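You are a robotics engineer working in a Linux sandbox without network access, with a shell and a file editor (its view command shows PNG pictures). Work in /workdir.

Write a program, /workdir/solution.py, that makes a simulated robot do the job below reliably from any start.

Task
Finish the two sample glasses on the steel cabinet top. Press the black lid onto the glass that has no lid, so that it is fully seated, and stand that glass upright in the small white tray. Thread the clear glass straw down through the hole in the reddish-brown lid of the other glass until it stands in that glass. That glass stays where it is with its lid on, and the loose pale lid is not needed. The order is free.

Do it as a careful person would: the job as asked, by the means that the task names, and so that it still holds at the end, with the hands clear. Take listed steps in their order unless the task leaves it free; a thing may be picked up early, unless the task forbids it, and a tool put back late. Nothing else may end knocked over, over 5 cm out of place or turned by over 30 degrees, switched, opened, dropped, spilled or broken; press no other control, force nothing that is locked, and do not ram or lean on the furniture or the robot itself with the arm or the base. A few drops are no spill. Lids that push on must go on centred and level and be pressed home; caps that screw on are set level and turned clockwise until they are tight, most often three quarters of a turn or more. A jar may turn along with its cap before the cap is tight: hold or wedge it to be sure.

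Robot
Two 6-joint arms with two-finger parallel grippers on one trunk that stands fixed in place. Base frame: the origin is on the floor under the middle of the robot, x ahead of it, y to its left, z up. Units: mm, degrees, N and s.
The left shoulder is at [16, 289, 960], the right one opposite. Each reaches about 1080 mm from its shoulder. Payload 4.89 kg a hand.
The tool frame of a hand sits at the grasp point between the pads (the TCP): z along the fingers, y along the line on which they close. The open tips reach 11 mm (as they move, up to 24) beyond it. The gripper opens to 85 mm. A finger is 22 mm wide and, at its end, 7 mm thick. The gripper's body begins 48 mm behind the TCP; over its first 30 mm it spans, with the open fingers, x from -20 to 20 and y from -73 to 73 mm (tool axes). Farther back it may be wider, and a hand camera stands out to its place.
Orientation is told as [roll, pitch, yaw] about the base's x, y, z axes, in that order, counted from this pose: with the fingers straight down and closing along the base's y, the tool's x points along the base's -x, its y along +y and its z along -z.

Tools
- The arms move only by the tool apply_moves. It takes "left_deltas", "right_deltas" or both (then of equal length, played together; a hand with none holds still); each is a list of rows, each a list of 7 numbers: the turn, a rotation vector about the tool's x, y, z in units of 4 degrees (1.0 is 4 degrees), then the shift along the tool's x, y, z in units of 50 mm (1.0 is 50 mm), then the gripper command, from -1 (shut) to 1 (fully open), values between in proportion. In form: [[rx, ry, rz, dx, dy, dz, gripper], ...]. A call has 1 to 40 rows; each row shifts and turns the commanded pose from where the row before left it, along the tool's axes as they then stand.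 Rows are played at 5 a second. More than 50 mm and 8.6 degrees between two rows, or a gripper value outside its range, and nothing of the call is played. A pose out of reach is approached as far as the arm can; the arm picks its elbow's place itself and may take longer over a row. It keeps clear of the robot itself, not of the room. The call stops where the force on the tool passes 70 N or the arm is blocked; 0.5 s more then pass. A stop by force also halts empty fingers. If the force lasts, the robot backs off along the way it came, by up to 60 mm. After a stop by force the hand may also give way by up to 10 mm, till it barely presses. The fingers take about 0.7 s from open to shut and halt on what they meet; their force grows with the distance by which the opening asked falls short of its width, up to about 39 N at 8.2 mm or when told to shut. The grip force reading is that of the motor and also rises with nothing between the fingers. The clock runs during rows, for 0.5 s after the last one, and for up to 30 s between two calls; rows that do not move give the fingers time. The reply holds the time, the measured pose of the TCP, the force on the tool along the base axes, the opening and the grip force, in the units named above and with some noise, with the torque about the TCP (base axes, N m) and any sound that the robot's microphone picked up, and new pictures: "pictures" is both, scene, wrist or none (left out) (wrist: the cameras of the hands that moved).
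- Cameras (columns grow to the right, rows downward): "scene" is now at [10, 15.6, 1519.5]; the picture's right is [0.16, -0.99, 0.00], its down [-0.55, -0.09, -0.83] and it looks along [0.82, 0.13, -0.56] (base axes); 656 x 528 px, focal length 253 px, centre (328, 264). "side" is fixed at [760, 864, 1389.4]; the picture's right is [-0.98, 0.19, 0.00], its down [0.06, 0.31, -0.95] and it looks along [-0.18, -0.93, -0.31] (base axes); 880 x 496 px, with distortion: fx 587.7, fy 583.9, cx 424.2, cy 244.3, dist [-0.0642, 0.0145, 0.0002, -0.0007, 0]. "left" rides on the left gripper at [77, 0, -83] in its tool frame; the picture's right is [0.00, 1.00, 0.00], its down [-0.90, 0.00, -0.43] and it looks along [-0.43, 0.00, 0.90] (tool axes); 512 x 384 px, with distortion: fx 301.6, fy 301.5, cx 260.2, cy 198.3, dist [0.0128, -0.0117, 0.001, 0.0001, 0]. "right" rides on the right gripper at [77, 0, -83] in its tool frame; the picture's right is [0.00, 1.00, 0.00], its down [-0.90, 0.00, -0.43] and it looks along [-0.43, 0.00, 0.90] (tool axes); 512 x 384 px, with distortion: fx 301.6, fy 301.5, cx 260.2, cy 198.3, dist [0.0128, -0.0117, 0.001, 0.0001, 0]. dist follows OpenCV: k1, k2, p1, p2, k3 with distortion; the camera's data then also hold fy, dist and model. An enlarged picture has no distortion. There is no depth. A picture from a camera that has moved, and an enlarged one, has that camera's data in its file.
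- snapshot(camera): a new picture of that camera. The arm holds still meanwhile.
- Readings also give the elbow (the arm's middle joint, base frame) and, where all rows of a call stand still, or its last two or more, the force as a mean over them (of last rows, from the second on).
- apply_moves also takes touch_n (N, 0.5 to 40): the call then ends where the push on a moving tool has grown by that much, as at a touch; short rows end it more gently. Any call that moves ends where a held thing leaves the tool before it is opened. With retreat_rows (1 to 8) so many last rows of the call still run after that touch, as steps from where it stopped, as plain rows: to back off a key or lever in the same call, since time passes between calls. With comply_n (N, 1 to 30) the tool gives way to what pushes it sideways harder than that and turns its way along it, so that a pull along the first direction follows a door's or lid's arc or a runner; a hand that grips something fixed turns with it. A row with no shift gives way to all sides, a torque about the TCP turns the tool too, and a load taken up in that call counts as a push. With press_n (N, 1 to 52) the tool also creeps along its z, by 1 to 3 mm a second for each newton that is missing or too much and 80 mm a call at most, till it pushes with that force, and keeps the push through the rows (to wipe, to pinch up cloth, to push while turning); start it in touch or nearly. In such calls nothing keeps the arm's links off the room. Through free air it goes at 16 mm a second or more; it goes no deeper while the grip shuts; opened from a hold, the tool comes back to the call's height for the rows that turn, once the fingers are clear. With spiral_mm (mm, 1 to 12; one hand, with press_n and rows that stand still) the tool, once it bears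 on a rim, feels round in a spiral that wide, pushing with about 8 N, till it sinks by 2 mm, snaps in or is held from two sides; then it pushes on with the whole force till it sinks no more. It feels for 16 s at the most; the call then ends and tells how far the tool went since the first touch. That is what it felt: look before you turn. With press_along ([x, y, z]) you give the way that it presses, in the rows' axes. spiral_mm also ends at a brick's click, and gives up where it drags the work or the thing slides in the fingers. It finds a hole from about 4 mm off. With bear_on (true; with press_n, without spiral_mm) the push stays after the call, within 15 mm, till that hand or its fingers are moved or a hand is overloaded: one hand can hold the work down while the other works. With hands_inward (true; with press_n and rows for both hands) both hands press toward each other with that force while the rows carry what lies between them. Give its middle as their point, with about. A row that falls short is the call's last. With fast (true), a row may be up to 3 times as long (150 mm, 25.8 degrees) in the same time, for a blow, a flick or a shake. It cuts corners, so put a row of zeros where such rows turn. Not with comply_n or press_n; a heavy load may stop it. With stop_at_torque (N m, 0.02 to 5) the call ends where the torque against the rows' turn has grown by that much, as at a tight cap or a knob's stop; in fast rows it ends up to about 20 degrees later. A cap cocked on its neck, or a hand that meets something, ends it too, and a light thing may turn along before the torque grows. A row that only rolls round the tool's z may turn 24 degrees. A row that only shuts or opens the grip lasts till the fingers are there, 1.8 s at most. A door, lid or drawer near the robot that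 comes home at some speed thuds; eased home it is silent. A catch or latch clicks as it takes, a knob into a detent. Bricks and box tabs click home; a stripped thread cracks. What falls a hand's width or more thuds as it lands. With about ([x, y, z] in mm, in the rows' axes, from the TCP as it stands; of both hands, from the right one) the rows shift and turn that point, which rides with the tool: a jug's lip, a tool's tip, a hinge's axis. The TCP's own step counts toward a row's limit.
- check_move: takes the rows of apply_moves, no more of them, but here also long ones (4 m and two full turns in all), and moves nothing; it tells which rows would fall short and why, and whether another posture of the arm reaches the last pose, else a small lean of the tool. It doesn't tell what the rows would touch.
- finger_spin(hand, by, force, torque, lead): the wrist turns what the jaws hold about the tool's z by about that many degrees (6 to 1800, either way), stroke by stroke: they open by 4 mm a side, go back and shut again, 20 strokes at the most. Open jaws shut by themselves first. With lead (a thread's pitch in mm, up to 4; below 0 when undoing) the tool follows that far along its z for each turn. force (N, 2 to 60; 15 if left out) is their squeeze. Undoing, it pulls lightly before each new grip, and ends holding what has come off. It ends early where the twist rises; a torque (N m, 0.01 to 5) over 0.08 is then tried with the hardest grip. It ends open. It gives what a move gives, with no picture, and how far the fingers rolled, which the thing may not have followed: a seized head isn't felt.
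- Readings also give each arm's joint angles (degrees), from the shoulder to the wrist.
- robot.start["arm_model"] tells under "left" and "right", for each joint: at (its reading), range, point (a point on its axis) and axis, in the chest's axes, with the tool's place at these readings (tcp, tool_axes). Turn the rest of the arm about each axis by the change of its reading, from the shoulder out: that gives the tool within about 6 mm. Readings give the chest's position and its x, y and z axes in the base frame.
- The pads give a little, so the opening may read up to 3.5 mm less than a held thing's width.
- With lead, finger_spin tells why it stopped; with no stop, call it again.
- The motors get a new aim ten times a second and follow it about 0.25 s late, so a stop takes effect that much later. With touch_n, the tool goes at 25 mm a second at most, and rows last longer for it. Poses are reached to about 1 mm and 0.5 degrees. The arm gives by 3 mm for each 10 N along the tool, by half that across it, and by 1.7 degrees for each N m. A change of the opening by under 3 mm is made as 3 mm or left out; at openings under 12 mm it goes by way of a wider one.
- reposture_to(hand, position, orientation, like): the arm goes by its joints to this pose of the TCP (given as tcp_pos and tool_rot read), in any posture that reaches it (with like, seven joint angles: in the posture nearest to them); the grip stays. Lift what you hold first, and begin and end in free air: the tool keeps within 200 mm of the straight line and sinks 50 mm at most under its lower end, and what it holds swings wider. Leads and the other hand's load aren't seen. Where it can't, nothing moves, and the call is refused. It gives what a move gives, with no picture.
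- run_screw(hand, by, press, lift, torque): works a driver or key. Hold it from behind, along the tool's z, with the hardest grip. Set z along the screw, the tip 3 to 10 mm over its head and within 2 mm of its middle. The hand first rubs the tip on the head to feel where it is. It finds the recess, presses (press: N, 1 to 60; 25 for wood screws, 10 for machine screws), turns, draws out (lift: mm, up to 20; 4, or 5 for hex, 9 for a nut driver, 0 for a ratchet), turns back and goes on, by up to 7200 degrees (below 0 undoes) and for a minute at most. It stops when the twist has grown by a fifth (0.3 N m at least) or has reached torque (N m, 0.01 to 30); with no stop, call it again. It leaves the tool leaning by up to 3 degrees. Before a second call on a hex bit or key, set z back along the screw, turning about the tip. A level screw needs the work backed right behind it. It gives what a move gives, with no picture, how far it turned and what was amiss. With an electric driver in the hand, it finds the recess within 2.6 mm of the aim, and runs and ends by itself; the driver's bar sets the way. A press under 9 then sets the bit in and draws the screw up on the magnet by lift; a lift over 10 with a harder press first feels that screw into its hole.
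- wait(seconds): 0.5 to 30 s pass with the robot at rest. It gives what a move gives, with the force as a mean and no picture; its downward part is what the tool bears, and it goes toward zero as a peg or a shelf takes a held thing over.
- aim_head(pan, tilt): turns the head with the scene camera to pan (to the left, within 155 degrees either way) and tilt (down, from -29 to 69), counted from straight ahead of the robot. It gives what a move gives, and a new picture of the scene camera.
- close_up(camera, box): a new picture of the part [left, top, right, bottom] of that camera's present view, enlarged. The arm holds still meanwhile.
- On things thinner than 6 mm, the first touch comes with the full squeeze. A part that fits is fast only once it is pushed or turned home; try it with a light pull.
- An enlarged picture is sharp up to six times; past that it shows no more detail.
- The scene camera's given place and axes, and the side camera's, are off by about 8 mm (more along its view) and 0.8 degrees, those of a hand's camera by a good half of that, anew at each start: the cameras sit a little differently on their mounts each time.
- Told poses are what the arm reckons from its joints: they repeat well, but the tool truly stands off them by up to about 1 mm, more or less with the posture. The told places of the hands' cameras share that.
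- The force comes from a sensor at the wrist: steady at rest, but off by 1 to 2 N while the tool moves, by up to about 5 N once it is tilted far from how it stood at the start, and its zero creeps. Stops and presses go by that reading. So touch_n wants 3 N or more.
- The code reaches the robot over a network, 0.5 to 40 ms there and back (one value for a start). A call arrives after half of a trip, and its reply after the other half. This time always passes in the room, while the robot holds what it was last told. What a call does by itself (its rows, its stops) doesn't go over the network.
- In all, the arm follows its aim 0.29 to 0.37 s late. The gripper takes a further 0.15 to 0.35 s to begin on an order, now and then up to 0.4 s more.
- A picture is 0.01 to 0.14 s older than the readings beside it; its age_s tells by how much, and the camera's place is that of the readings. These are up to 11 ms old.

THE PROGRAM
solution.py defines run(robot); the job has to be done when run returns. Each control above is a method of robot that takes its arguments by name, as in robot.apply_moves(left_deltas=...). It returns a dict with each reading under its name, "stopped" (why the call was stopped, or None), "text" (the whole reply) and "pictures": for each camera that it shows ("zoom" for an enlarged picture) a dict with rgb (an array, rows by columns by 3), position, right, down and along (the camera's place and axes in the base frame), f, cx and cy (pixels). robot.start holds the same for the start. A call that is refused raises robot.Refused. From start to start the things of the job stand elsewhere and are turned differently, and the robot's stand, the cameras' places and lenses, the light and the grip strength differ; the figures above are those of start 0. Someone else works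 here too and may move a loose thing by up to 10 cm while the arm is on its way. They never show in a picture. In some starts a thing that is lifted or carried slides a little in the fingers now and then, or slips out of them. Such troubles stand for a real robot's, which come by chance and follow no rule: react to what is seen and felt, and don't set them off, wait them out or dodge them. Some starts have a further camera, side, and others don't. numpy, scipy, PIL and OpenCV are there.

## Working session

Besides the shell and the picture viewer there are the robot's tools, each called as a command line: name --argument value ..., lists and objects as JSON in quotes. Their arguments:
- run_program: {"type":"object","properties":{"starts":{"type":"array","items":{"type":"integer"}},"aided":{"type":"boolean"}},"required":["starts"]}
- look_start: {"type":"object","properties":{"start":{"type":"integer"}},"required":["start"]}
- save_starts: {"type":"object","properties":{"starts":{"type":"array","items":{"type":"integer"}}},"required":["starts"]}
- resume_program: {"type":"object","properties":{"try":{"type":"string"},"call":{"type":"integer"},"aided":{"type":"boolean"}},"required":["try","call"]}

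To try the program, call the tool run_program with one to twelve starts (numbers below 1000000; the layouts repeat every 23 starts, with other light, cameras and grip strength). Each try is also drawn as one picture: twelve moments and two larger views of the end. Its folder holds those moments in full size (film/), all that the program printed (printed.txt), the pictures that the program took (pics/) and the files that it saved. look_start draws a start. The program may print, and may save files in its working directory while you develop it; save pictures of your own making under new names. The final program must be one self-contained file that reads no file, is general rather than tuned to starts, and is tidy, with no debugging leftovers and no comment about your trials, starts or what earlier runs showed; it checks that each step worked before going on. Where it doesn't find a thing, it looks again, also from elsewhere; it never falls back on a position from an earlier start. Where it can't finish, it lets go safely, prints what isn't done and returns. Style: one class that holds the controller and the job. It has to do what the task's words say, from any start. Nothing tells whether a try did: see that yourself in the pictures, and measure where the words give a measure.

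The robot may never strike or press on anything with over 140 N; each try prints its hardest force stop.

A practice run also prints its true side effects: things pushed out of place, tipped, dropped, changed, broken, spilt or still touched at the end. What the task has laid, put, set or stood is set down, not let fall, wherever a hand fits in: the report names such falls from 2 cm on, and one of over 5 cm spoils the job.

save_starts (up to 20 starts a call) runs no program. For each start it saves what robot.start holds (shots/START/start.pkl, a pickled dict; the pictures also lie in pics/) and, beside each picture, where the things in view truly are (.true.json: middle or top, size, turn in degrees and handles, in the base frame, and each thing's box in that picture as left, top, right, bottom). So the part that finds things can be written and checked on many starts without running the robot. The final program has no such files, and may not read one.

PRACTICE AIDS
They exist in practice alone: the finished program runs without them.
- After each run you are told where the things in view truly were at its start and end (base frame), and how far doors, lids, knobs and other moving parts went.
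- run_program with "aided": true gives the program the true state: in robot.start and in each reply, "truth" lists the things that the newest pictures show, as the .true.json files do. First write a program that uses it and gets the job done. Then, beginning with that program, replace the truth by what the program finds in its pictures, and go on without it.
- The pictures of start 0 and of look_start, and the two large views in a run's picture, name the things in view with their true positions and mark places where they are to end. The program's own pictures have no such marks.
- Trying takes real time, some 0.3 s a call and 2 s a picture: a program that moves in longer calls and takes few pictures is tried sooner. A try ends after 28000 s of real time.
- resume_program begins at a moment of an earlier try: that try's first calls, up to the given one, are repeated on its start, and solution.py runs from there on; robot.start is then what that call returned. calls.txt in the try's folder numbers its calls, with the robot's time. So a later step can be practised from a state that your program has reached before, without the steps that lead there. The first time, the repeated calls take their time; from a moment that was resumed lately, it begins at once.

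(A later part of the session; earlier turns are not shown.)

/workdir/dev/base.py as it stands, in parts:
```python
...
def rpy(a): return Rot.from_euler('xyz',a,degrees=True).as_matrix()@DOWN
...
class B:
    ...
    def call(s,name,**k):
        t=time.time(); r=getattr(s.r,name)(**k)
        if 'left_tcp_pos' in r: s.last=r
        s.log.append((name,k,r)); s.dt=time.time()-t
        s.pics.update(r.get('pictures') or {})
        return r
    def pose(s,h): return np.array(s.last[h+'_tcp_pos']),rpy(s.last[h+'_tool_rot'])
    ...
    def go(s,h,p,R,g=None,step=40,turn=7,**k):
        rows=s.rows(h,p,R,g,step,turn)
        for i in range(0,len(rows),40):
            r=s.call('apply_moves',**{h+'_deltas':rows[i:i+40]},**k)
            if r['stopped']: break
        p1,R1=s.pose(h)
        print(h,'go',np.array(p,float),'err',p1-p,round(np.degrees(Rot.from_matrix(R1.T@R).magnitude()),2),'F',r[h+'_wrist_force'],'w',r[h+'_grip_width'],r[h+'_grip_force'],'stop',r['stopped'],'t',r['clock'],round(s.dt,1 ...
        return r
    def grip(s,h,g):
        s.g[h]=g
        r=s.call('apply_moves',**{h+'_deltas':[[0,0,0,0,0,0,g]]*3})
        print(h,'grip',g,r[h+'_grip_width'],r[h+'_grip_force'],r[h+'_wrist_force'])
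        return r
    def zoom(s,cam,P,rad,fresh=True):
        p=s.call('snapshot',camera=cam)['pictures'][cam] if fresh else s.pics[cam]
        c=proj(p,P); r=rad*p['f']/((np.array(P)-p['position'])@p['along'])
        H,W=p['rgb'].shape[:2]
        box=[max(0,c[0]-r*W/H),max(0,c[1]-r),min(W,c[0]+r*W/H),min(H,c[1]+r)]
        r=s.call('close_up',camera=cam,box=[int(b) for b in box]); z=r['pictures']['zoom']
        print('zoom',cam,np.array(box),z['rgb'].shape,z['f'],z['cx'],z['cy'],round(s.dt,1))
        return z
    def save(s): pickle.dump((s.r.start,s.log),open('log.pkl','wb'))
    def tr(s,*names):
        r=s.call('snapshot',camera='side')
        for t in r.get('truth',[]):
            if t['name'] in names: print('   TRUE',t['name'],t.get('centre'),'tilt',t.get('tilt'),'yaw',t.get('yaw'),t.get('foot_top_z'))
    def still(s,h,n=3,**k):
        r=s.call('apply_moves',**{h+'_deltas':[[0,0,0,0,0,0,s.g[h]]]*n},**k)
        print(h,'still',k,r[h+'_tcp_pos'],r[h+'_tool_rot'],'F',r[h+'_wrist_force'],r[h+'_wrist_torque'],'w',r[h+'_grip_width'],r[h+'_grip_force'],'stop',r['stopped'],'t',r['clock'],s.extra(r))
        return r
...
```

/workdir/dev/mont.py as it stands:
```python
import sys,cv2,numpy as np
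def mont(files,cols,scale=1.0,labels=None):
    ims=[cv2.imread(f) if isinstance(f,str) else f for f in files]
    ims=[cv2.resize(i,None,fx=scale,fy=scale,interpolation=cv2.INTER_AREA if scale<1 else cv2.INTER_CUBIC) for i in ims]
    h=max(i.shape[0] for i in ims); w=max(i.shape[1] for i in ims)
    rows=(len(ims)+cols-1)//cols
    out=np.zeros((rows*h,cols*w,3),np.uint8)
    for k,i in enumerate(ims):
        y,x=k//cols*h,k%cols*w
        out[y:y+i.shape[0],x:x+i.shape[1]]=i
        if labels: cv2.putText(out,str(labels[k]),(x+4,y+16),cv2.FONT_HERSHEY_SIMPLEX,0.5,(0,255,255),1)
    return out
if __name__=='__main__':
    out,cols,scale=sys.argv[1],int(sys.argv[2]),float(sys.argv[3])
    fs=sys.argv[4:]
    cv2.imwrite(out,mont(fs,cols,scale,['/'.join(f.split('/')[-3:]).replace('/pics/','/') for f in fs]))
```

View /tmp/m1.png

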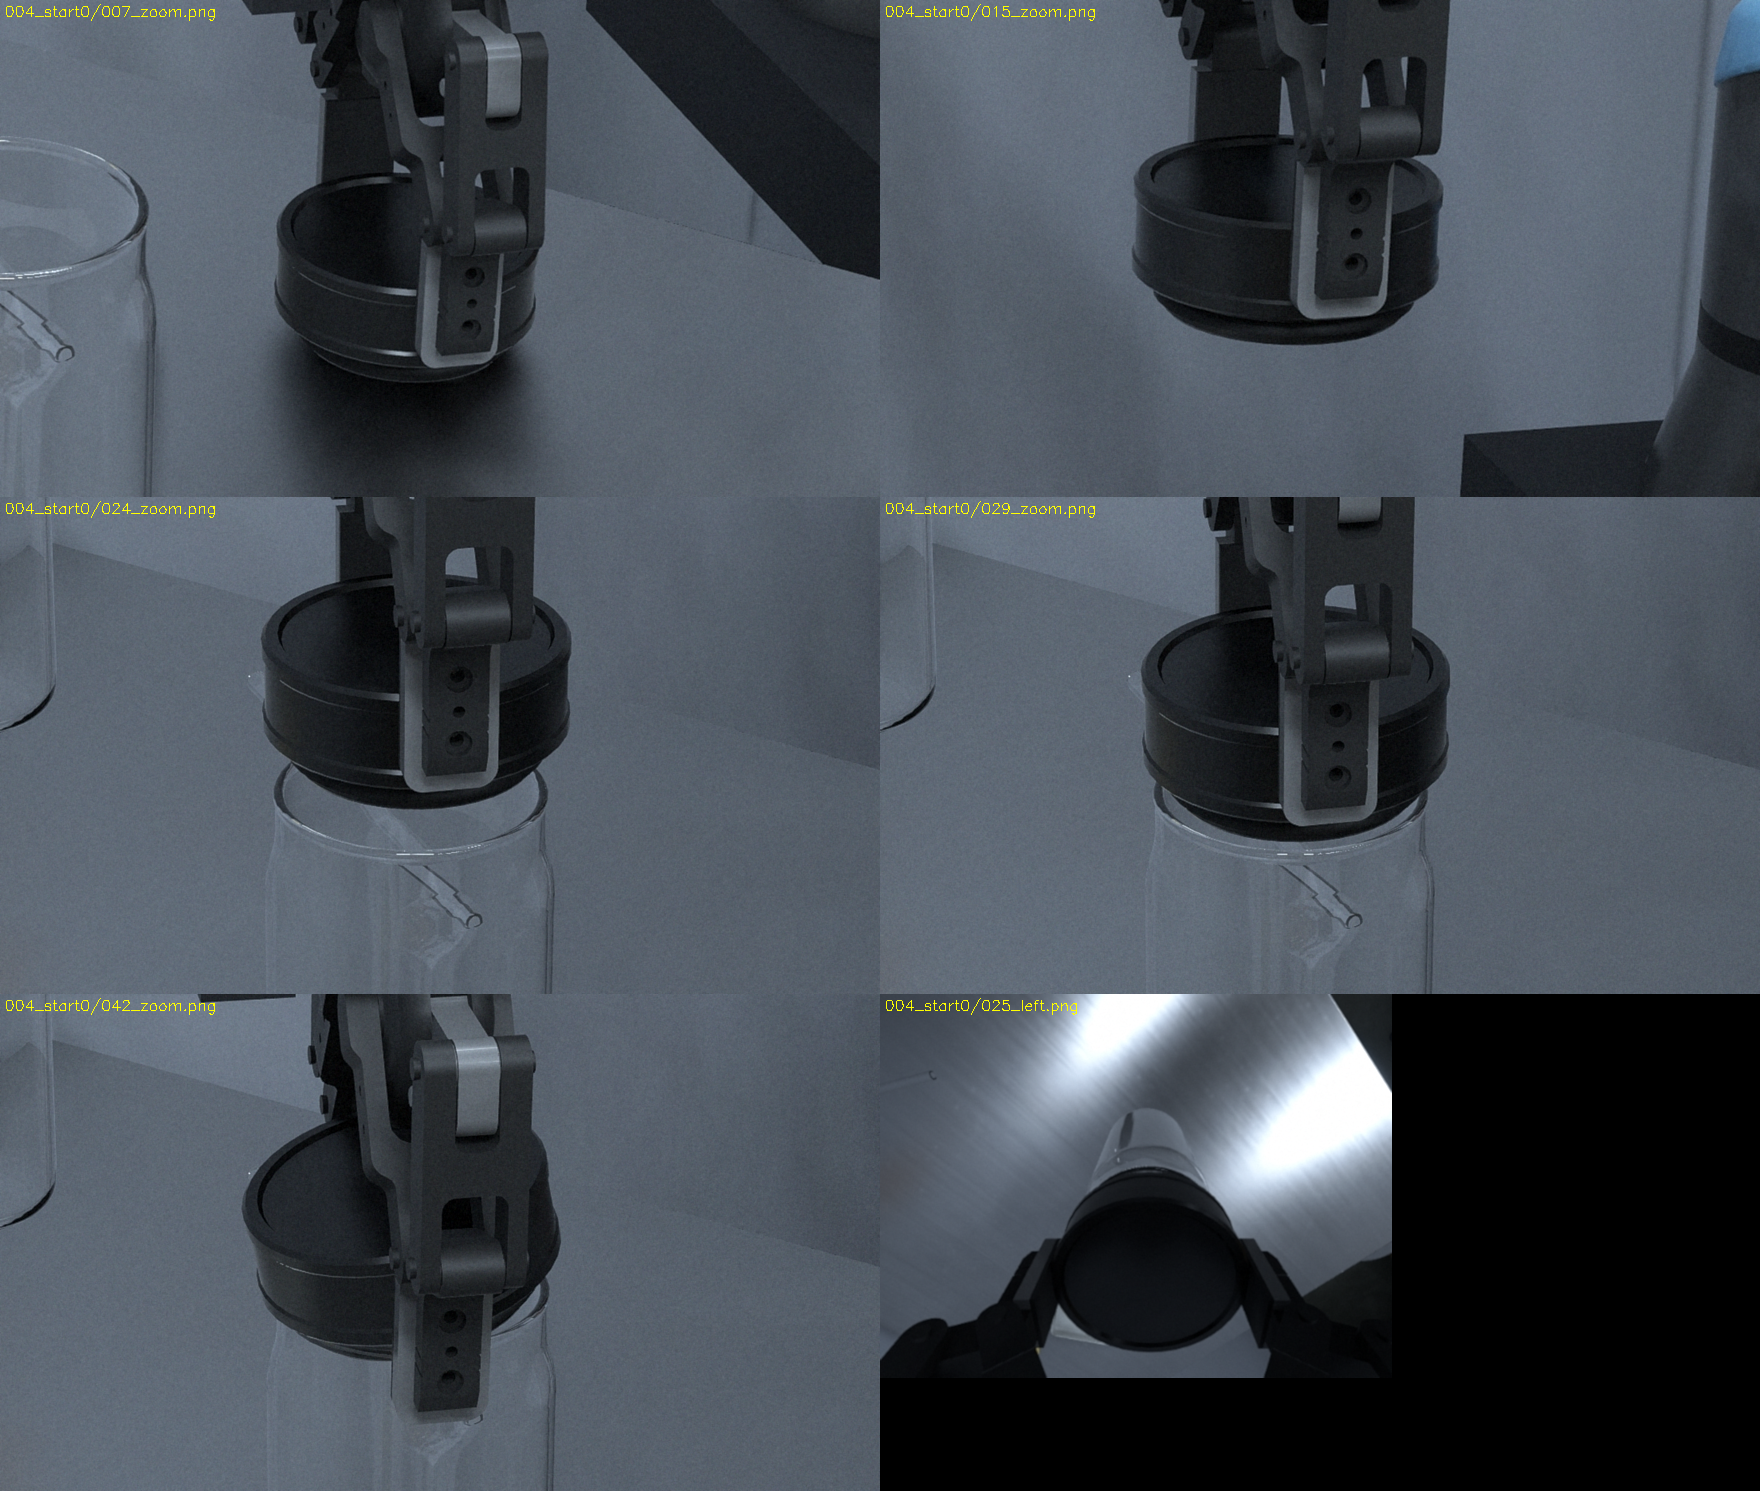

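```bash
cd /workdir; grep -n "" runs/004_start0/calls.txt | sed -n 10,24p | cut -c1-80; cat > dev/e1.py <<'E'
def run(robot):
    b=B(robot); b.g['left']=-1
    N=('black plastic lid','drinking glass')
    R=rpy([0,0,0])
    for dx,dy in [(1,0),(1,1),(2,1),(2,0),(1.5,0.5),(0.5,0.5),(0,1),(1,2),(2,2),(3,1),(1,-1)]:
        tgt=np.array([620+dx,218+dy,1088.])
        b.go('left',tgt,R)
        r=b.call('apply_moves',left_deltas=[[0,0,0,0,0,0.5/50,-1]]*20,touch_n=3)
        print('   probe',dx,dy,r['left_tcp_pos'],r['left_tool_rot'],r['left_wrist_force'],r['left_wrist_torque'],bool(r['stopped']))
        if r['left_tcp_pos'][2]<1084: b.tr(*N)
        b.call('apply_moves',left_deltas=[[0,0,0,0,0,-(1089-r['left_tcp_pos'][2])/50,-1]])
    b.tr(*N)
    b.go('left',[618,217,1088],R)
    b.still('left',3,press_n=12,spiral_mm=5); b.tr(*N)
    b.zoom('side',[620,218,1070],60,False)
    for f in (20,25):
        b.still('left',5,press_n=f); b.tr(*N)
    b.zoom('side',[620,218,1070],60,False)
    b.save()
E
cat dev/base.py dev/e1.py > solution.py
```

```text
10:10 11.4 s apply_moves
11:11 12.6 s apply_moves
12:12 12.6 s snapshot
13:13 12.6 s close_up
14:14 12.7 s snapshot
15:15 14.7 s apply_moves
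16:16 15.8 s apply_moves
17:17 15.8 s snapshot
18:18 16.7 s apply_moves
19:19 17.9 s apply_moves
20:20 17.9 s snapshot
21:21 17.9 s close_up
22:22 17.9 s snapshot
23:23 20.2 s apply_moves
24:24 21.4 s apply_moves
```

resume_program --try "runs/004_start0" --call 19 --aided true

```text
start 0: the program ran to its end; ended at 81 s after 43 calls; force stops 0; side effects: black lid is still touched; picture: runs/005_start0/film.png
truly, at the start (base frame, mm): drinking glass middle [620.0, 218.0, 985.0], turned 93.0 degrees; white weighing tray top [831.0, 170.0, 913.0], turned -104.0 degrees; glass straw middle [578.0, -61.0, 915.0], turned 103.0 degrees; dark-lidded drinking glass middle [711.0, -165.0, 985.0], turned -178.0 degrees; black plastic lid middle [460.0, 35.0, 927.0], turned -45.0 degrees; dark bamboo lid middle [711.0, -165.0, 1058.0], turned -178.0 degrees
truly, at the end (base frame, mm): drinking glass middle [617.0, 222.0, 985.0], turned 93.0 degrees; white weighing tray top [831.0, 170.0, 913.0], turned -104.0 degrees; glass straw middle [578.0, -61.0, 915.0], turned 103.0 degrees; dark-lidded drinking glass middle [711.0, -165.0, 985.0], turned -178.0 degrees; black plastic lid middle [613.0, 220.0, 1075.0], turned -45.0 degrees; weighing tray middle [831.0, 170.0, 917.0], turned -104.0 degrees; top supply cabinet drawer middle [619.0, 159.0, 779.0], slid to 0.0 (shut 0.0, open 475.0); bamboo lid middle [882.0, 47.0, 919.0], turned -45.0 degrees; dark bamboo lid middle [711.0, -165.0, 1058.0], turned -178.0 degrees
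truly, parts that move: top supply cabinet drawer slides from 0 (shut) to 475 (open) mm: 0 at the start, 0 to 0 on the way, 0 at the end; second supply cabinet drawer slides from 0 (shut) to 475 (open) mm: 0 at the start, 0 to 0 on the way, 0 at the end
one t 37.3 1.2
   probe 0.5 0.5 [620.2, 218.6, 1086.0] [-0.1, 0.1, 0.0] [0.0, 1.0, 1.5] [-0.1, 0.01, 0.0] True
left go [ 620.  219. 1088.] err [ 0.1 -0.5 -0.2] 0.41 F [-0.1, 1.0, 0.0] w 74.8 38.9 stop None t 41.1 1.0
   probe 0 1 [619.9, 218.6, 1086.0] [0.0, -0.4, 0.0] [0.8, 0.6, 0.8] [-0.07, 0.08, 0.03] True
left go [ 621.  220. 1088.] err [ 0.  -0.5 -0.2] 0.1 F [0.5, 0.0, 0.8] w 74.8 38.3 stop None t 45.0 1.0
   probe 1 2 [621.3, 219.8, 1085.8] [0.0, 0.1, 0.0] [-0.4, 0.5, 0.9] [-0.05, -0.04, 0.03] True
left go [ 622.  220. 1088.] err [-0.5 -0.1  0.8] 0.1 F [0.1, 0.4, 0.1] w 74.8 38.8 stop None t 49.0 1.2
   probe 2 2 [621.5, 219.9, 1085.9] [0.0, 0.1, 0.0] [-0.5, 0.3, 0.6] [-0.03, -0.06, 0.02] True
left go [ 623.  219. 1088.] err [0.7 0.2 0.8] 0.1 F [0.6, 0.5, -0.1] w 74.8 38.7 stop None t 53.1 1.2
   probe 3 1 [623.9, 219.4, 1086.0] [0.0, 0.1, 0.0] [0.2, 0.3, 1.2] [0.0, 0.02, 0.02] True
left go [ 621.  217. 1088.] err [-0.1 -0.5 -0.1] 0.1 F [0.3, 1.3, 0.0] w 74.8 38.9 stop None t 57.0 1.2
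   probe 1 -1 [620.8, 216.9, 1085.9] [-0.1, 0.1, 0.0] [0.7, 1.1, 0.3] [-0.11, 0.09, 0.01] True
   TRUE drinking glass [620.0, 219.0, 985.0] tilt 0 yaw 93.0 [911.0, 1059.0]
   TRUE black plastic lid [620.0, 216.0, 1079.0] tilt 0 yaw -45.0 [1062.0, 1095.0]
left go [ 618.  217. 1088.] err [-0.5  0.3 -0.3] 0.41 F [1.5, 1.2, -0.1] w 74.8 38.6 stop None t 61.0 1.2
left still {'press_n': 12, 'spiral_mm': 5} [613.6, 220.9, 1085.5] [-0.3, -0.4, 0.4] F [-0.8, -1.1, 7.1] [-0.11, -0.01, 0.0] w 74.8 38.8 stop None t 78.2 ['the left tool went since the first touch: [-3.8, 3.8, -0.2]']
   TRUE drinking glass [617.0, 222.0, 985.0] tilt 0 yaw 93.0 [911.0, 1059.0]
   TRUE black plastic lid [613.0, 220.0, 1075.0] tilt 0 yaw -45.0 [1059.0, 1092.0]
zoom side [351.9  273.95 523.91 370.9 ] (497, 880, 3) 2975.8 374.2 -146.4 0.6
left still {'press_n': 20} [613.7, 220.9, 1085.5] [-0.3, -0.6, 0.4] F [-3.0, 1.1, 19.3] [-0.15, 0.02, 0.03] w 74.8 39.3 stop None t 79.8 []
   TRUE drinking glass [617.0, 222.0, 985.0] tilt 0 yaw 93.0 [911.0, 1059.0]
   TRUE black plastic lid [613.0, 220.0, 1075.0] tilt 0 yaw -45.0 [1059.0, 1092.0]
left still {'press_n': 25} [613.8, 220.9, 1085.5] [-0.3, -0.7, 0.5] F [-2.3, 0.9, 23.6] [0.03, 0.07, -0.01] w 74.8 38.8 stop None t 81.4 []
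   TRUE drinking glass [617.0, 222.0, 985.0] tilt 0 yaw 93.0 [911.0, 1059.0]
   TRUE black plastic lid [613.0, 220.0, 1075.0] tilt 0 yaw -45.0 [1059.0, 1092.0]
zoom side [351.9  273.95 523.91 370.9 ] (497, 880, 3) 2975.8 374.2 -146.4 0.5
```

```bash
cd /workdir; d=$(ls -d runs/* | tail -1); cut -c1-520 $d/printed.txt | grep -v "^left go"; ls $d/pics | grep zoom.png
```

```text
   probe 1 0 [621.4, 218.0, 1086.0] [0.0, 0.1, 0.0] [-0.1, 0.4, 0.7] [-0.05, 0.01, 0.03] True
   probe 1 1 [621.2, 218.8, 1086.2] [0.0, -0.4, 0.0] [0.0, 1.1, 1.0] [-0.13, -0.02, 0.0] True
   probe 2 1 [622.1, 219.1, 1086.0] [0.0, 0.1, 0.0] [-0.6, 0.8, 0.8] [-0.06, -0.09, 0.03] True
   probe 2 0 [621.3, 217.5, 1085.9] [0.0, 0.1, 0.0] [0.2, 0.5, 1.0] [-0.03, 0.02, 0.03] True
   probe 1.5 0.5 [621.9, 218.8, 1086.0] [0.0, 0.1, 0.0] [-0.4, 0.7, 1.0] [-0.05, -0.05, 0.02] True
   probe 0.5 0.5 [620.2, 218.6, 1086.0] [-0.1, 0.1, 0.0] [0.0, 1.0, 1.5] [-0.1, 0.01, 0.0] True
   probe 0 1 [619.9, 218.6, 1086.0] [0.0, -0.4, 0.0] [0.8, 0.6, 0.8] [-0.07, 0.08, 0.03] True
   probe 1 2 [621.3, 219.8, 1085.8] [0.0, 0.1, 0.0] [-0.4, 0.5, 0.9] [-0.05, -0.04, 0.03] True
   probe 2 2 [621.5, 219.9, 1085.9] [0.0, 0.1, 0.0] [-0.5, 0.3, 0.6] [-0.03, -0.06, 0.02] True
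   probe 3 1 [623.9, 219.4, 1086.0] [0.0, 0.1, 0.0] [0.2, 0.3, 1.2] [0.0, 0.02, 0.02] True
   probe 1 -1 [620.8, 216.9, 1085.9] [-0.1, 0.1, 0.0] [0.7, 1.1, 0.3] [-0.11, 0.09, 0.01] True
   TRUE drinking glass [620.0, 219.0, 985.0] tilt 0 yaw 93.0 [911.0, 1059.0]
   TRUE black plastic lid [620.0, 216.0, 1079.0] tilt 0 yaw -45.0 [1062.0, 1095.0]
left still {'press_n': 12, 'spiral_mm': 5} [613.6, 220.9, 1085.5] [-0.3, -0.4, 0.4] F [-0.8, -1.1, 7.1] [-0.11, -0.01, 0.0] w 74.8 38.8 stop None t 78.2 ['the left tool went since the first touch: [-3.8, 3.8, -0.2]']
   TRUE drinking glass [617.0, 222.0, 985.0] tilt 0 yaw 93.0 [911.0, 1059.0]
   TRUE black plastic lid [613.0, 220.0, 1075.0] tilt 0 yaw -45.0 [1059.0, 1092.0]
zoom side [351.9  273.95 523.91 370.9 ] (497, 880, 3) 2975.8 374.2 -146.4 0.6
left still {'press_n': 20} [613.7, 220.9, 1085.5] [-0.3, -0.6, 0.4] F [-3.0, 1.1, 19.3] [-0.15, 0.02, 0.03] w 74.8 39.3 stop None t 79.8 []
   TRUE drinking glass [617.0, 222.0, 985.0] tilt 0 yaw 93.0 [911.0, 1059.0]
   TRUE black plastic lid [613.0, 220.0, 1075.0] tilt 0 yaw -45.0 [1059.0, 1092.0]
left still {'press_n': 25} [613.8, 220.9, 1085.5] [-0.3, -0.7, 0.5] F [-2.3, 0.9, 23.6] [0.03, 0.07, -0.01] w 74.8 38.8 stop None t 81.4 []
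   TRUE drinking glass [617.0, 222.0, 985.0] tilt 0 yaw 93.0 [911.0, 1059.0]
   TRUE black plastic lid [613.0, 220.0, 1075.0] tilt 0 yaw -45.0 [1059.0, 1092.0]
zoom side [351.9  273.95 523.91 370.9 ] (497, 880, 3) 2975.8 374.2 -146.4 0.5
069_zoom.png
074_zoom.png
```

```bash
cd /workdir; cat >> dev/base.py <<'E'
    def fine(s,h,p,R,tol=0.25,n=6):
        p=np.array(p,float)
        for i in range(n):
            rows=s.rows(h,p,R); r=s.call('apply_moves',**{h+'_deltas':rows})
            p1,R1=s.pose(h); e=np.degrees(Rot.from_matrix(R1.T@R).magnitude())
            print('  fine',p1-p,round(e,2))
            if np.linalg.norm((p1-p)[:2])<tol and e<0.3: break
E
cat > dev/e1.py <<'E'
def run(robot):
    b=B(robot); b.g['left']=-1
    N=('black plastic lid','drinking glass')
    R=rpy([0,0,0])
    b.fine('left',[621,219.2,1088],R)
    b.tr(*N)
    r=b.call('apply_moves',left_deltas=[[0,0,0,0,0,0.5/50,-1]]*20,touch_n=3)
    for f in (8,12,16,20,24,27):
        b.still('left',6,press_n=f); b.tr(*N)
    b.zoom('side',[620,218,1070],60,False)
    b.grip('left',1); b.tr(*N)
    b.go('left',[620,218,1130],R); b.grip('left',-1)
    b.go('left',[620,218,1090],R,step=2,touch_n=3)
    for f in (10,20,30,35,40,45,50):
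        b.still('left',6,press_n=f); b.tr(*N)
    b.zoom('side',[620,218,1070],60,False)
    b.go('left',[620,218,1130],R);b.tr(*N)
    b.save()
E
cat dev/base.py dev/e1.py > solution.py
```

```text
(no output)
```

resume_program --try "runs/004_start0" --call 19 --aided true

```text
start 0: the program ran to its end; ended at 54 s after 41 calls; force stops 0; side effects: black lid is still touched; picture: runs/006_start0/film.png
truly, at the start (base frame, mm): drinking glass middle [620.0, 218.0, 985.0], turned 93.0 degrees; white weighing tray top [831.0, 170.0, 913.0], turned -104.0 degrees; glass straw middle [578.0, -61.0, 915.0], turned 103.0 degrees; dark-lidded drinking glass middle [711.0, -165.0, 985.0], turned -178.0 degrees; black plastic lid middle [460.0, 35.0, 927.0], turned -45.0 degrees; dark bamboo lid middle [711.0, -165.0, 1058.0], turned -178.0 degrees
truly, at the end (base frame, mm): drinking glass middle [622.0, 219.0, 985.0], turned 93.0 degrees; white weighing tray top [831.0, 170.0, 913.0], turned -104.0 degrees; glass straw middle [578.0, -61.0, 915.0], turned 103.0 degrees; dark-lidded drinking glass middle [711.0, -165.0, 985.0], turned -178.0 degrees; black plastic lid middle [624.0, 219.0, 1073.0], turned -45.0 degrees; weighing tray middle [831.0, 170.0, 917.0], turned -104.0 degrees; top supply cabinet drawer middle [619.0, 159.0, 779.0], slid to 0.0 (shut 0.0, open 475.0); bamboo lid middle [882.0, 47.0, 919.0], turned -45.0 degrees; dark bamboo lid middle [711.0, -165.0, 1058.0], turned -178.0 degrees
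truly, parts that move: top supply cabinet drawer slides from 0 (shut) to 475 (open) mm: 0 at the start, 0 to 0 on the way, 0 at the end
se now lies on the row's line, as far along as the tool got t 40.8 1.4
left still {'press_n': 10} [618.5, 217.3, 1115.9] [0.9, 0.4, 0.0] F [0.0, 0.3, 11.0] [-0.02, 0.17, 0.01] w 0.0 28.7 stop None t 42.6 []
   TRUE drinking glass [620.0, 218.0, 985.0] tilt 0 yaw 93.0 [911.0, 1059.0]
   TRUE black plastic lid [622.0, 219.0, 1073.0] tilt 11 yaw -45.0 [1048.0, 1099.0]
left still {'press_n': 20} [618.4, 217.2, 1115.7] [0.8, 0.5, 0.0] F [-3.5, 0.3, 19.5] [-0.03, 0.34, 0.0] w 0.0 29.0 stop None t 44.4 []
   TRUE drinking glass [620.0, 218.0, 985.0] tilt 0 yaw 93.0 [911.0, 1059.0]
   TRUE black plastic lid [622.0, 219.0, 1073.0] tilt 10 yaw -45.0 [1048.0, 1098.0]
left still {'press_n': 30} [618.3, 217.2, 1115.3] [0.6, 0.5, 0.0] F [-3.6, 0.6, 30.5] [-0.04, 0.52, 0.02] w 0.0 29.3 stop None t 46.2 []
   TRUE drinking glass [620.0, 218.0, 985.0] tilt 0 yaw 93.0 [911.0, 1059.0]
   TRUE black plastic lid [622.0, 219.0, 1073.0] tilt 10 yaw -45.0 [1048.0, 1098.0]
left still {'press_n': 35} [618.1, 217.1, 1115.3] [0.6, 0.5, 0.0] F [-3.7, 0.9, 34.5] [-0.08, 0.58, 0.04] w 0.0 28.9 stop None t 48.1 []
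   TRUE drinking glass [620.0, 218.0, 985.0] tilt 0 yaw 93.0 [911.0, 1059.0]
   TRUE black plastic lid [622.0, 219.0, 1073.0] tilt 10 yaw -45.0 [1049.0, 1098.0]
left still {'press_n': 40} [617.9, 217.0, 1115.2] [0.6, 0.5, 0.1] F [-3.6, 0.9, 39.0] [-0.06, 0.64, 0.05] w 0.0 28.9 stop None t 49.9 []
   TRUE drinking glass [621.0, 218.0, 985.0] tilt 0 yaw 93.0 [911.0, 1059.0]
   TRUE black plastic lid [622.0, 219.0, 1073.0] tilt 9 yaw -45.0 [1049.0, 1098.0]
left still {'press_n': 45} [617.8, 216.9, 1114.9] [0.6, 0.5, 0.1] F [-3.6, 0.9, 45.9] [-0.05, 0.7, 0.08] w 0.0 28.9 stop None t 51.7 []
   TRUE drinking glass [621.0, 218.0, 985.0] tilt 0 yaw 93.0 [911.0, 1059.0]
   TRUE black plastic lid [622.0, 219.0, 1073.0] tilt 9 yaw -45.0 [1050.0, 1097.0]
left still {'press_n': 50} [617.6, 216.9, 1114.8] [0.4, 0.4, 0.1] F [-3.3, -1.6, 49.6] [-0.07, 0.73, 0.11] w 0.0 28.7 stop None t 53.5 []
   TRUE drinking glass [621.0, 218.0, 985.0] tilt 0 yaw 93.0 [911.0, 1059.0]
   TRUE black plastic lid [622.0, 219.0, 1074.0] tilt 8 yaw -45.0 [1050.0, 1097.0]
zoom side [351.9  273.95 523.91 370.9 ] (497, 880, 3) 2975.8 374.2 -146.4 0.6
left go [ 620.  218. 1130.] err [  0.5  -0.4 -14.6] 0.33 F [-3.0, -1.6, 18.7] w 0.0 29.5 stop None t 54.3 1.2
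   TRUE drinking glass [622.0, 219.0, 985.0] tilt 0 yaw 93.0 [911.0, 1059.0]
   TRUE black plastic lid [624.0, 219.0, 1073.0] tilt 9 yaw -45.0 [1049.0, 1097.0]
```

```bash
cd /workdir; d=$(ls -d runs/* | tail -1); cut -c1-220 $d/printed.txt | grep -v "TRUE drink"; python3 dev/mont.py /tmp/m1.png 2 1 $(ls $d/pics/*zoom.png)
```

```text
  fine [-0.3 -0.1 -0.2] 0.1
  fine [-0.4 -0.1 -0.1] 0.41
  fine [ 0.7  0.  -0.5] 0.1
  fine [-0.1  0.   0.7] 0.1
   TRUE black plastic lid [620.0, 218.0, 1078.0] tilt 0 yaw -45.0 [1062.0, 1095.0]
left still {'press_n': 8} [620.9, 219.0, 1085.8] [-0.3, 0.0, 0.0] F [-0.3, 0.6, 8.9] [-0.16, 0.11, 0.01] w 74.8 38.4 stop None t 25.5 []
   TRUE black plastic lid [620.0, 218.0, 1075.0] tilt 0 yaw -45.0 [1059.0, 1092.0]
left still {'press_n': 12} [620.9, 219.1, 1085.8] [-0.4, 0.0, 0.0] F [-0.4, 0.6, 12.9] [-0.19, 0.17, 0.01] w 74.8 39.0 stop None t 27.3 []
   TRUE black plastic lid [620.0, 218.0, 1075.0] tilt 0 yaw -45.0 [1059.0, 1092.0]
left still {'press_n': 16} [621.0, 219.1, 1085.7] [-0.4, 0.0, 0.0] F [-0.7, 0.3, 15.4] [-0.12, 0.18, 0.01] w 74.8 38.0 stop None t 29.1 []
   TRUE black plastic lid [620.0, 218.0, 1075.0] tilt 0 yaw -45.0 [1058.0, 1092.0]
left still {'press_n': 20} [621.5, 219.1, 1085.2] [-0.7, -0.1, 0.0] F [-0.2, 0.8, 18.8] [-0.32, 0.2, 0.01] w 74.8 38.6 stop None t 30.9 []
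   TRUE black plastic lid [620.0, 218.0, 1075.0] tilt 2 yaw -45.0 [1057.0, 1093.0]
left still {'press_n': 24} [621.1, 218.5, 1084.4] [-0.8, -0.3, 0.1] F [1.4, 1.0, 22.9] [-0.39, 0.19, 0.04] w 74.8 38.9 stop None t 32.7 []
   TRUE black plastic lid [621.0, 218.0, 1075.0] tilt 4 yaw -45.0 [1055.0, 1095.0]
left still {'press_n': 27} [622.3, 218.8, 1083.0] [-0.8, -0.4, 0.1] F [1.6, 2.7, 26.3] [-0.55, 0.25, 0.03] w 75.2 39.0 stop None t 34.5 []
   TRUE black plastic lid [621.0, 218.0, 1074.0] tilt 7 yaw -45.0 [1052.0, 1096.0]
zoom side [351.9  273.95 523.91 370.9 ] (497, 880, 3) 2975.8 374.2 -146.4 0.8
left grip 1 85.2 0.0 [-0.1, 0.3, 0.8]
   TRUE black plastic lid [622.0, 219.0, 1073.0] tilt 11 yaw -45.0 [1047.0, 1099.0]
left go [ 620.  218. 1130.] err [ -1.5  -0.2 -12.2] 0.67 F [-0.2, 0.3, -0.3] w 85.2 0.1 stop None t 37.7 0.8
left grip -1 0.0 29.4 [1.1, 0.6, 0.4]
left go [ 620.  218. 1090.] err [-1.4 -0.7 26.1] 0.99 F [0.6, 0.1, 1.3] w 0.0 28.9 stop stopped in row 3 (left hand): the force on the tool changed by as much as was asked; the commanded pose now lies on the row's line, 
left still {'press_n': 10} [618.5, 217.3, 1115.9] [0.9, 0.4, 0.0] F [0.0, 0.3, 11.0] [-0.02, 0.17, 0.01] w 0.0 28.7 stop None t 42.6 []
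   TRUE black plastic lid [622.0, 219.0, 1073.0] tilt 11 yaw -45.0 [1048.0, 1099.0]
left still {'press_n': 20} [618.4, 217.2, 1115.7] [0.8, 0.5, 0.0] F [-3.5, 0.3, 19.5] [-0.03, 0.34, 0.0] w 0.0 29.0 stop None t 44.4 []
   TRUE black plastic lid [622.0, 219.0, 1073.0] tilt 10 yaw -45.0 [1048.0, 1098.0]
left still {'press_n': 30} [618.3, 217.2, 1115.3] [0.6, 0.5, 0.0] F [-3.6, 0.6, 30.5] [-0.04, 0.52, 0.02] w 0.0 29.3 stop None t 46.2 []
   TRUE black plastic lid [622.0, 219.0, 1073.0] tilt 10 yaw -45.0 [1048.0, 1098.0]
left still {'press_n': 35} [618.1, 217.1, 1115.3] [0.6, 0.5, 0.0] F [-3.7, 0.9, 34.5] [-0.08, 0.58, 0.04] w 0.0 28.9 stop None t 48.1 []
   TRUE black plastic lid [622.0, 219.0, 1073.0] tilt 10 yaw -45.0 [1049.0, 1098.0]
left still {'press_n': 40} [617.9, 217.0, 1115.2] [0.6, 0.5, 0.1] F [-3.6, 0.9, 39.0] [-0.06, 0.64, 0.05] w 0.0 28.9 stop None t 49.9 []
   TRUE black plastic lid [622.0, 219.0, 1073.0] tilt 9 yaw -45.0 [1049.0, 1098.0]
left still {'press_n': 45} [617.8, 216.9, 1114.9] [0.6, 0.5, 0.1] F [-3.6, 0.9, 45.9] [-0.05, 0.7, 0.08] w 0.0 28.9 stop None t 51.7 []
   TRUE black plastic lid [622.0, 219.0, 1073.0] tilt 9 yaw -45.0 [1050.0, 1097.0]
left still {'press_n': 50} [617.6, 216.9, 1114.8] [0.4, 0.4, 0.1] F [-3.3, -1.6, 49.6] [-0.07, 0.73, 0.11] w 0.0 28.7 stop None t 53.5 []
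   TRUE black plastic lid [622.0, 219.0, 1074.0] tilt 8 yaw -45.0 [1050.0, 1097.0]
zoom side [351.9  273.95 523.91 370.9 ] (497, 880, 3) 2975.8 374.2 -146.4 0.6
left go [ 620.  218. 1130.] err [  0.5  -0.4 -14.6] 0.33 F [-3.0, -1.6, 18.7] w 0.0 29.5 stop None t 54.3 1.2
   TRUE black plastic lid [624.0, 219.0, 1073.0] tilt 9 yaw -45.0 [1049.0, 1097.0]
```

```bash
cd /workdir; cat > dev/e1.py <<'E'
def run(robot):
    b=B(robot); b.g['left']=-1
    N=('black plastic lid','drinking glass')
    R=rpy([0,0,0])
    def to(p):
        for i in range(3):
            b.call('apply_moves',left_deltas=b.rows('left',p,R))
            if abs(b.pose('left')[0][2]-p[2])<1.5 and np.linalg.norm(b.pose('left')[0][:2]-p[:2])<0.5: break
    for dx,dy in [(0,0),(0.5,0.5),(1,1),(0,1),(1,0),(1.5,1.5),(0.5,1.5),(2,2),(1,2.5),(2.5,1),(3,3),(-1,2),(-1,-1),(2,-1)]:
        tgt=np.array([621+dx,219.2+dy,1089.])
        to(tgt)
        r0=b.call('wait',seconds=0.6)
        r=b.call('apply_moves',left_deltas=[[0,0,0,0,0,0,-1]]*10,press_n=6)
        r=b.call('wait',seconds=0.6)
        F=np.array(r['left_wrist_force'])-r0['left_wrist_force'];T=np.array(r['left_wrist_torque'])-r0['left_wrist_torque']
        print('   probe',dx,dy,r['left_tcp_pos'],r['left_tool_rot'],F,T,'contact',np.array([-T[1],T[0]])/F[2]*1000)
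        if r['left_tcp_pos'][2]<1084: b.tr(*N)
        b.call('apply_moves',left_deltas=[[0,0,0,0,0,-(1092-r['left_tcp_pos'][2])/50,-1]])
    b.tr(*N)
    b.go('left',[480,80,1250],R)
    b.go('right',[420,-200,1150],rpy([0,0,0]))
    b.go('right',[440,-130,1130],rpy([0,0,90])@Rot.from_euler('y',-100,degrees=True).as_matrix()) if False else None
    b.zoom('side',[480,80,1235],50)
    b.save()
E
cat dev/base.py dev/e1.py > solution.py
```

```text
(no output)
```

resume_program --try "runs/004_start0" --call 19 --aided true

```text
start 0: the program ran to its end; ended at 119 s after 86 calls; force stops 0; side effects: black lid is still touched; picture: runs/007_start0/film.png
truly, at the start (base frame, mm): drinking glass middle [620.0, 218.0, 985.0], turned 93.0 degrees; white weighing tray top [831.0, 170.0, 913.0], turned -104.0 degrees; glass straw middle [578.0, -61.0, 915.0], turned 103.0 degrees; dark-lidded drinking glass middle [711.0, -165.0, 985.0], turned -178.0 degrees; black plastic lid middle [460.0, 35.0, 927.0], turned -45.0 degrees; dark bamboo lid middle [711.0, -165.0, 1058.0], turned -178.0 degrees
truly, at the end (base frame, mm): drinking glass middle [620.0, 218.0, 985.0], turned 93.0 degrees; white weighing tray top [831.0, 170.0, 913.0], turned -104.0 degrees; glass straw middle [578.0, -61.0, 915.0], turned 103.0 degrees; dark-lidded drinking glass middle [711.0, -165.0, 985.0], turned -178.0 degrees; black plastic lid middle [478.0, 80.0, 1241.0], turned -50.0 degrees; dark bamboo lid middle [711.0, -165.0, 1058.0], turned -178.0 degrees
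truly, parts that move: top supply cabinet drawer slides from 0 (shut) to 475 (open) mm: 0 at the start, 0 to 0 on the way, 0 at the end
   probe 0 0 [620.9, 219.1, 1085.6] [-0.3, 0.0, 0.0] [-0.4  0.9  4.5] [-0.18 -0.02  0.01] contact [  4.44 -40.  ]
   probe 0.5 0.5 [621.0, 220.0, 1085.6] [0.0, -0.2, 0.0] [-1.1 -0.4  6.4] [ 0.09 -0.09  0.02] contact [14.06 14.06]
   probe 1 1 [622.1, 220.3, 1085.6] [0.0, -0.3, 0.0] [-1.9  0.1  4.9] [-0.06 -0.25  0.  ] contact [ 51.02 -12.24]
   probe 0 1 [621.2, 220.1, 1085.6] [0.1, 0.0, 0.0] [ 0.6 -0.1  6.5] [ 0.12 -0.03  0.  ] contact [ 4.62 18.46]
   probe 1 0 [621.3, 219.0, 1085.8] [0.1, -0.2, 0.0] [-1.7  0.7  6.7] [-0.05 -0.1   0.01] contact [14.93 -7.46]
   probe 1.5 1.5 [622.3, 220.3, 1085.6] [0.1, -0.1, 0.0] [0.4 0.1 5.7] [-0.04  0.03  0.  ] contact [-5.26 -7.02]
   probe 0.5 1.5 [622.1, 220.4, 1085.7] [-0.2, 0.0, 0.0] [ 0.1 -1.   5.6] [0.21 0.1  0.04] contact [-17.86  37.5 ]
   probe 2 2 [623.1, 221.3, 1085.7] [-0.1, 0.1, 0.0] [-1.4  0.2  7. ] [-0.03 -0.18  0.  ] contact [25.71 -4.29]
   probe 1 2.5 [621.8, 221.4, 1085.7] [0.1, -0.3, 0.0] [-1.3  0.2  6.6] [ 0.04  0.07 -0.03] contact [-10.61   6.06]
   probe 2.5 1 [623.2, 220.4, 1085.7] [-0.2, -0.1, 0.0] [0.5 1.1 7.7] [-0.12  0.06 -0.01] contact [ -7.79 -15.58]
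   probe 3 3 [624.1, 221.8, 1085.8] [0.0, 0.1, 0.0] [0.6 0.5 4.9] [-0.14  0.04 -0.01] contact [ -8.16 -28.57]
   probe -1 2 [620.0, 220.9, 1085.7] [0.0, 0.1, 0.0] [0.3 1.7 5.1] [-0.25  0.08  0.01] contact [-15.69 -49.02]
   probe -1 -1 [620.7, 219.2, 1085.7] [-0.3, 0.1, 0.0] [-0.3 -0.7  7.1] [0.04 0.08 0.02] contact [-11.27   5.63]
   probe 2 -1 [623.0, 218.1, 1085.7] [0.0, 0.1, 0.0] [0.1 0.7 5. ] [-0.21  0.04  0.  ] contact [ -8. -42.]
   TRUE drinking glass [620.0, 218.0, 985.0] tilt 0 yaw 93.0 [911.0, 1059.0]
   TRUE black plastic lid [622.0, 217.0, 1080.0] tilt 0 yaw -45.0 [1063.0, 1096.0]
left go [ 480.   80. 1250.] err [-0.4  0.4  0.5] 0.1 F [0.8, 0.5, -0.4] w 74.8 38.3 stop None t 117.9 2.9
right go [ 420. -200. 1150.] err [-0.1 -0.4  0. ] 0.14 F [-0.1, -0.2, -0.2] w 85.2 0.0 stop None t 119.4 2.0
zoom side [452.3  131.88 577.98 202.71] (497, 880, 3) 4043.2 -185.4 790.5 0.6
```

```bash
cd /workdir; d=$(ls -d runs/* | tail -1); cut -c1-220 $d/printed.txt; python3 dev/mont.py /tmp/m1.png 2 1 $(ls $d/pics/*zoom.png)
```

```text
   probe 0 0 [620.9, 219.1, 1085.6] [-0.3, 0.0, 0.0] [-0.4  0.9  4.5] [-0.18 -0.02  0.01] contact [  4.44 -40.  ]
   probe 0.5 0.5 [621.0, 220.0, 1085.6] [0.0, -0.2, 0.0] [-1.1 -0.4  6.4] [ 0.09 -0.09  0.02] contact [14.06 14.06]
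   probe 1 1 [622.1, 220.3, 1085.6] [0.0, -0.3, 0.0] [-1.9  0.1  4.9] [-0.06 -0.25  0.  ] contact [ 51.02 -12.24]
   probe 0 1 [621.2, 220.1, 1085.6] [0.1, 0.0, 0.0] [ 0.6 -0.1  6.5] [ 0.12 -0.03  0.  ] contact [ 4.62 18.46]
   probe 1 0 [621.3, 219.0, 1085.8] [0.1, -0.2, 0.0] [-1.7  0.7  6.7] [-0.05 -0.1   0.01] contact [14.93 -7.46]
   probe 1.5 1.5 [622.3, 220.3, 1085.6] [0.1, -0.1, 0.0] [0.4 0.1 5.7] [-0.04  0.03  0.  ] contact [-5.26 -7.02]
   probe 0.5 1.5 [622.1, 220.4, 1085.7] [-0.2, 0.0, 0.0] [ 0.1 -1.   5.6] [0.21 0.1  0.04] contact [-17.86  37.5 ]
   probe 2 2 [623.1, 221.3, 1085.7] [-0.1, 0.1, 0.0] [-1.4  0.2  7. ] [-0.03 -0.18  0.  ] contact [25.71 -4.29]
   probe 1 2.5 [621.8, 221.4, 1085.7] [0.1, -0.3, 0.0] [-1.3  0.2  6.6] [ 0.04  0.07 -0.03] contact [-10.61   6.06]
   probe 2.5 1 [623.2, 220.4, 1085.7] [-0.2, -0.1, 0.0] [0.5 1.1 7.7] [-0.12  0.06 -0.01] contact [ -7.79 -15.58]
   probe 3 3 [624.1, 221.8, 1085.8] [0.0, 0.1, 0.0] [0.6 0.5 4.9] [-0.14  0.04 -0.01] contact [ -8.16 -28.57]
   probe -1 2 [620.0, 220.9, 1085.7] [0.0, 0.1, 0.0] [0.3 1.7 5.1] [-0.25  0.08  0.01] contact [-15.69 -49.02]
   probe -1 -1 [620.7, 219.2, 1085.7] [-0.3, 0.1, 0.0] [-0.3 -0.7  7.1] [0.04 0.08 0.02] contact [-11.27   5.63]
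   probe 2 -1 [623.0, 218.1, 1085.7] [0.0, 0.1, 0.0] [0.1 0.7 5. ] [-0.21  0.04  0.  ] contact [ -8. -42.]
   TRUE drinking glass [620.0, 218.0, 985.0] tilt 0 yaw 93.0 [911.0, 1059.0]
   TRUE black plastic lid [622.0, 217.0, 1080.0] tilt 0 yaw -45.0 [1063.0, 1096.0]
left go [ 480.   80. 1250.] err [-0.4  0.4  0.5] 0.1 F [0.8, 0.5, -0.4] w 74.8 38.3 stop None t 117.9 2.9
right go [ 420. -200. 1150.] err [-0.1 -0.4  0. ] 0.14 F [-0.1, -0.2, -0.2] w 85.2 0.0 stop None t 119.4 2.0
zoom side [452.3  131.88 577.98 202.71] (497, 880, 3) 4043.2 -185.4 790.5 0.6
```

```bash
cd /workdir; cat >> dev/base.py <<'E'
class C(B):
    """tracks the commanded pose"""
    def __init__(s,robot):
        super().__init__(robot); s.cmd={h:B.pose(s,h) for h in ('left','right')}
    def sync(s,h): s.cmd[h]=B.pose(s,h)
    def path(s,h,poses,**k):
        p0,R0=s.cmd[h]; rows=[]
        for p,R in poses:
            rv=Rot.from_matrix(R0.T@R).as_rotvec()
            rows.append([float(x) for x in [*(np.degrees(rv)/4),*(R0.T@(p-p0)/50),s.g[h]]]); p0,R0=np.array(p,float),R
        r=s.call('apply_moves',**{h+'_deltas':rows},**k); s.cmd[h]=(p0,R0)
        p1,R1=s.pose(h)
        print(h,'path',p1,'err',p1-p0,round(np.degrees(Rot.from_matrix(R1.T@R0).magnitude()),2),'F',r[h+'_wrist_force'],r[h+'_wrist_torque'],'w',r[h+'_grip_width'],'stop',(r['stopped'] or '')[:60],'t',r['clock'])
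        if r['stopped']: s.sync(h)
        return r
    def line(s,h,p,R,step=40,turn=7,about=np.zeros(3),**k):
        p0,R0=s.cmd[h]; p=np.array(p,float)
        rv=Rot.from_matrix(R0.T@R).as_rotvec()
        n=int(max(1,np.ceil(np.linalg.norm(p-p0)/step),np.ceil(np.degrees(np.linalg.norm(rv))/turn)))
        a0,a1=p0+R0@about,p+R@about
        poses=[]
        for i in range(1,n+1):
            Ri=R0@Rot.from_rotvec(rv*i/n).as_matrix(); poses.append((a0+(a1-a0)*i/n-Ri@about,Ri))
        for i in range(0,n,40):
            r=s.path(h,poses[i:i+40],**k)
            if r['stopped']: break
        return r
E
cat > dev/e1.py <<'E'
def run(robot):
    b=C(robot); b.g['left']=-1
    b.cmd['left']=(np.array([620,218,1094.]),rpy([0,0,0]))
    N=('black plastic lid','drinking glass')
    R=rpy([0,0,0])
    # plug bottom centre in the tool frame
    plug=np.array([1.0,-0.8,26.9]); edge=plug+[-31,0,0]
    Rt=rpy([0,7,0])   # +x side low
    print((Rt@edge)-(Rt@plug))
    mouth=np.array([620,218.4,1059.])
    def at(e,R): return e-R@edge
    e0=mouth+[31-4,1.5,5]
    b.line('left',at(e0,Rt),Rt,step=5,turn=3,about=edge); b.tr(*N)
    b.line('left',at(e0+[0,0,-7.2],Rt),Rt,step=1); b.tr(*N)
    b.line('left',at(e0+[5.5,0,-7.2],Rt),Rt,step=0.7); b.tr(*N)
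    b.zoom('side',[620,218,1070],60,False)
    for t in (5,3,1.5,0):
        Rk=rpy([0,t,0])
        b.line('left',at(e0+[5.5,0,-7.2],Rk),Rk,step=0.7,turn=0.5,about=edge); b.tr(*N)
    b.zoom('side',[620,218,1070],60,False)
    for f in (8,12,16,20,24,27):
        b.still('left',6,press_n=f); b.tr(*N)
    b.zoom('side',[620,218,1070],60,False)
    b.save()
E
cat dev/base.py dev/e1.py > solution.py
```

```text
(no output)
```

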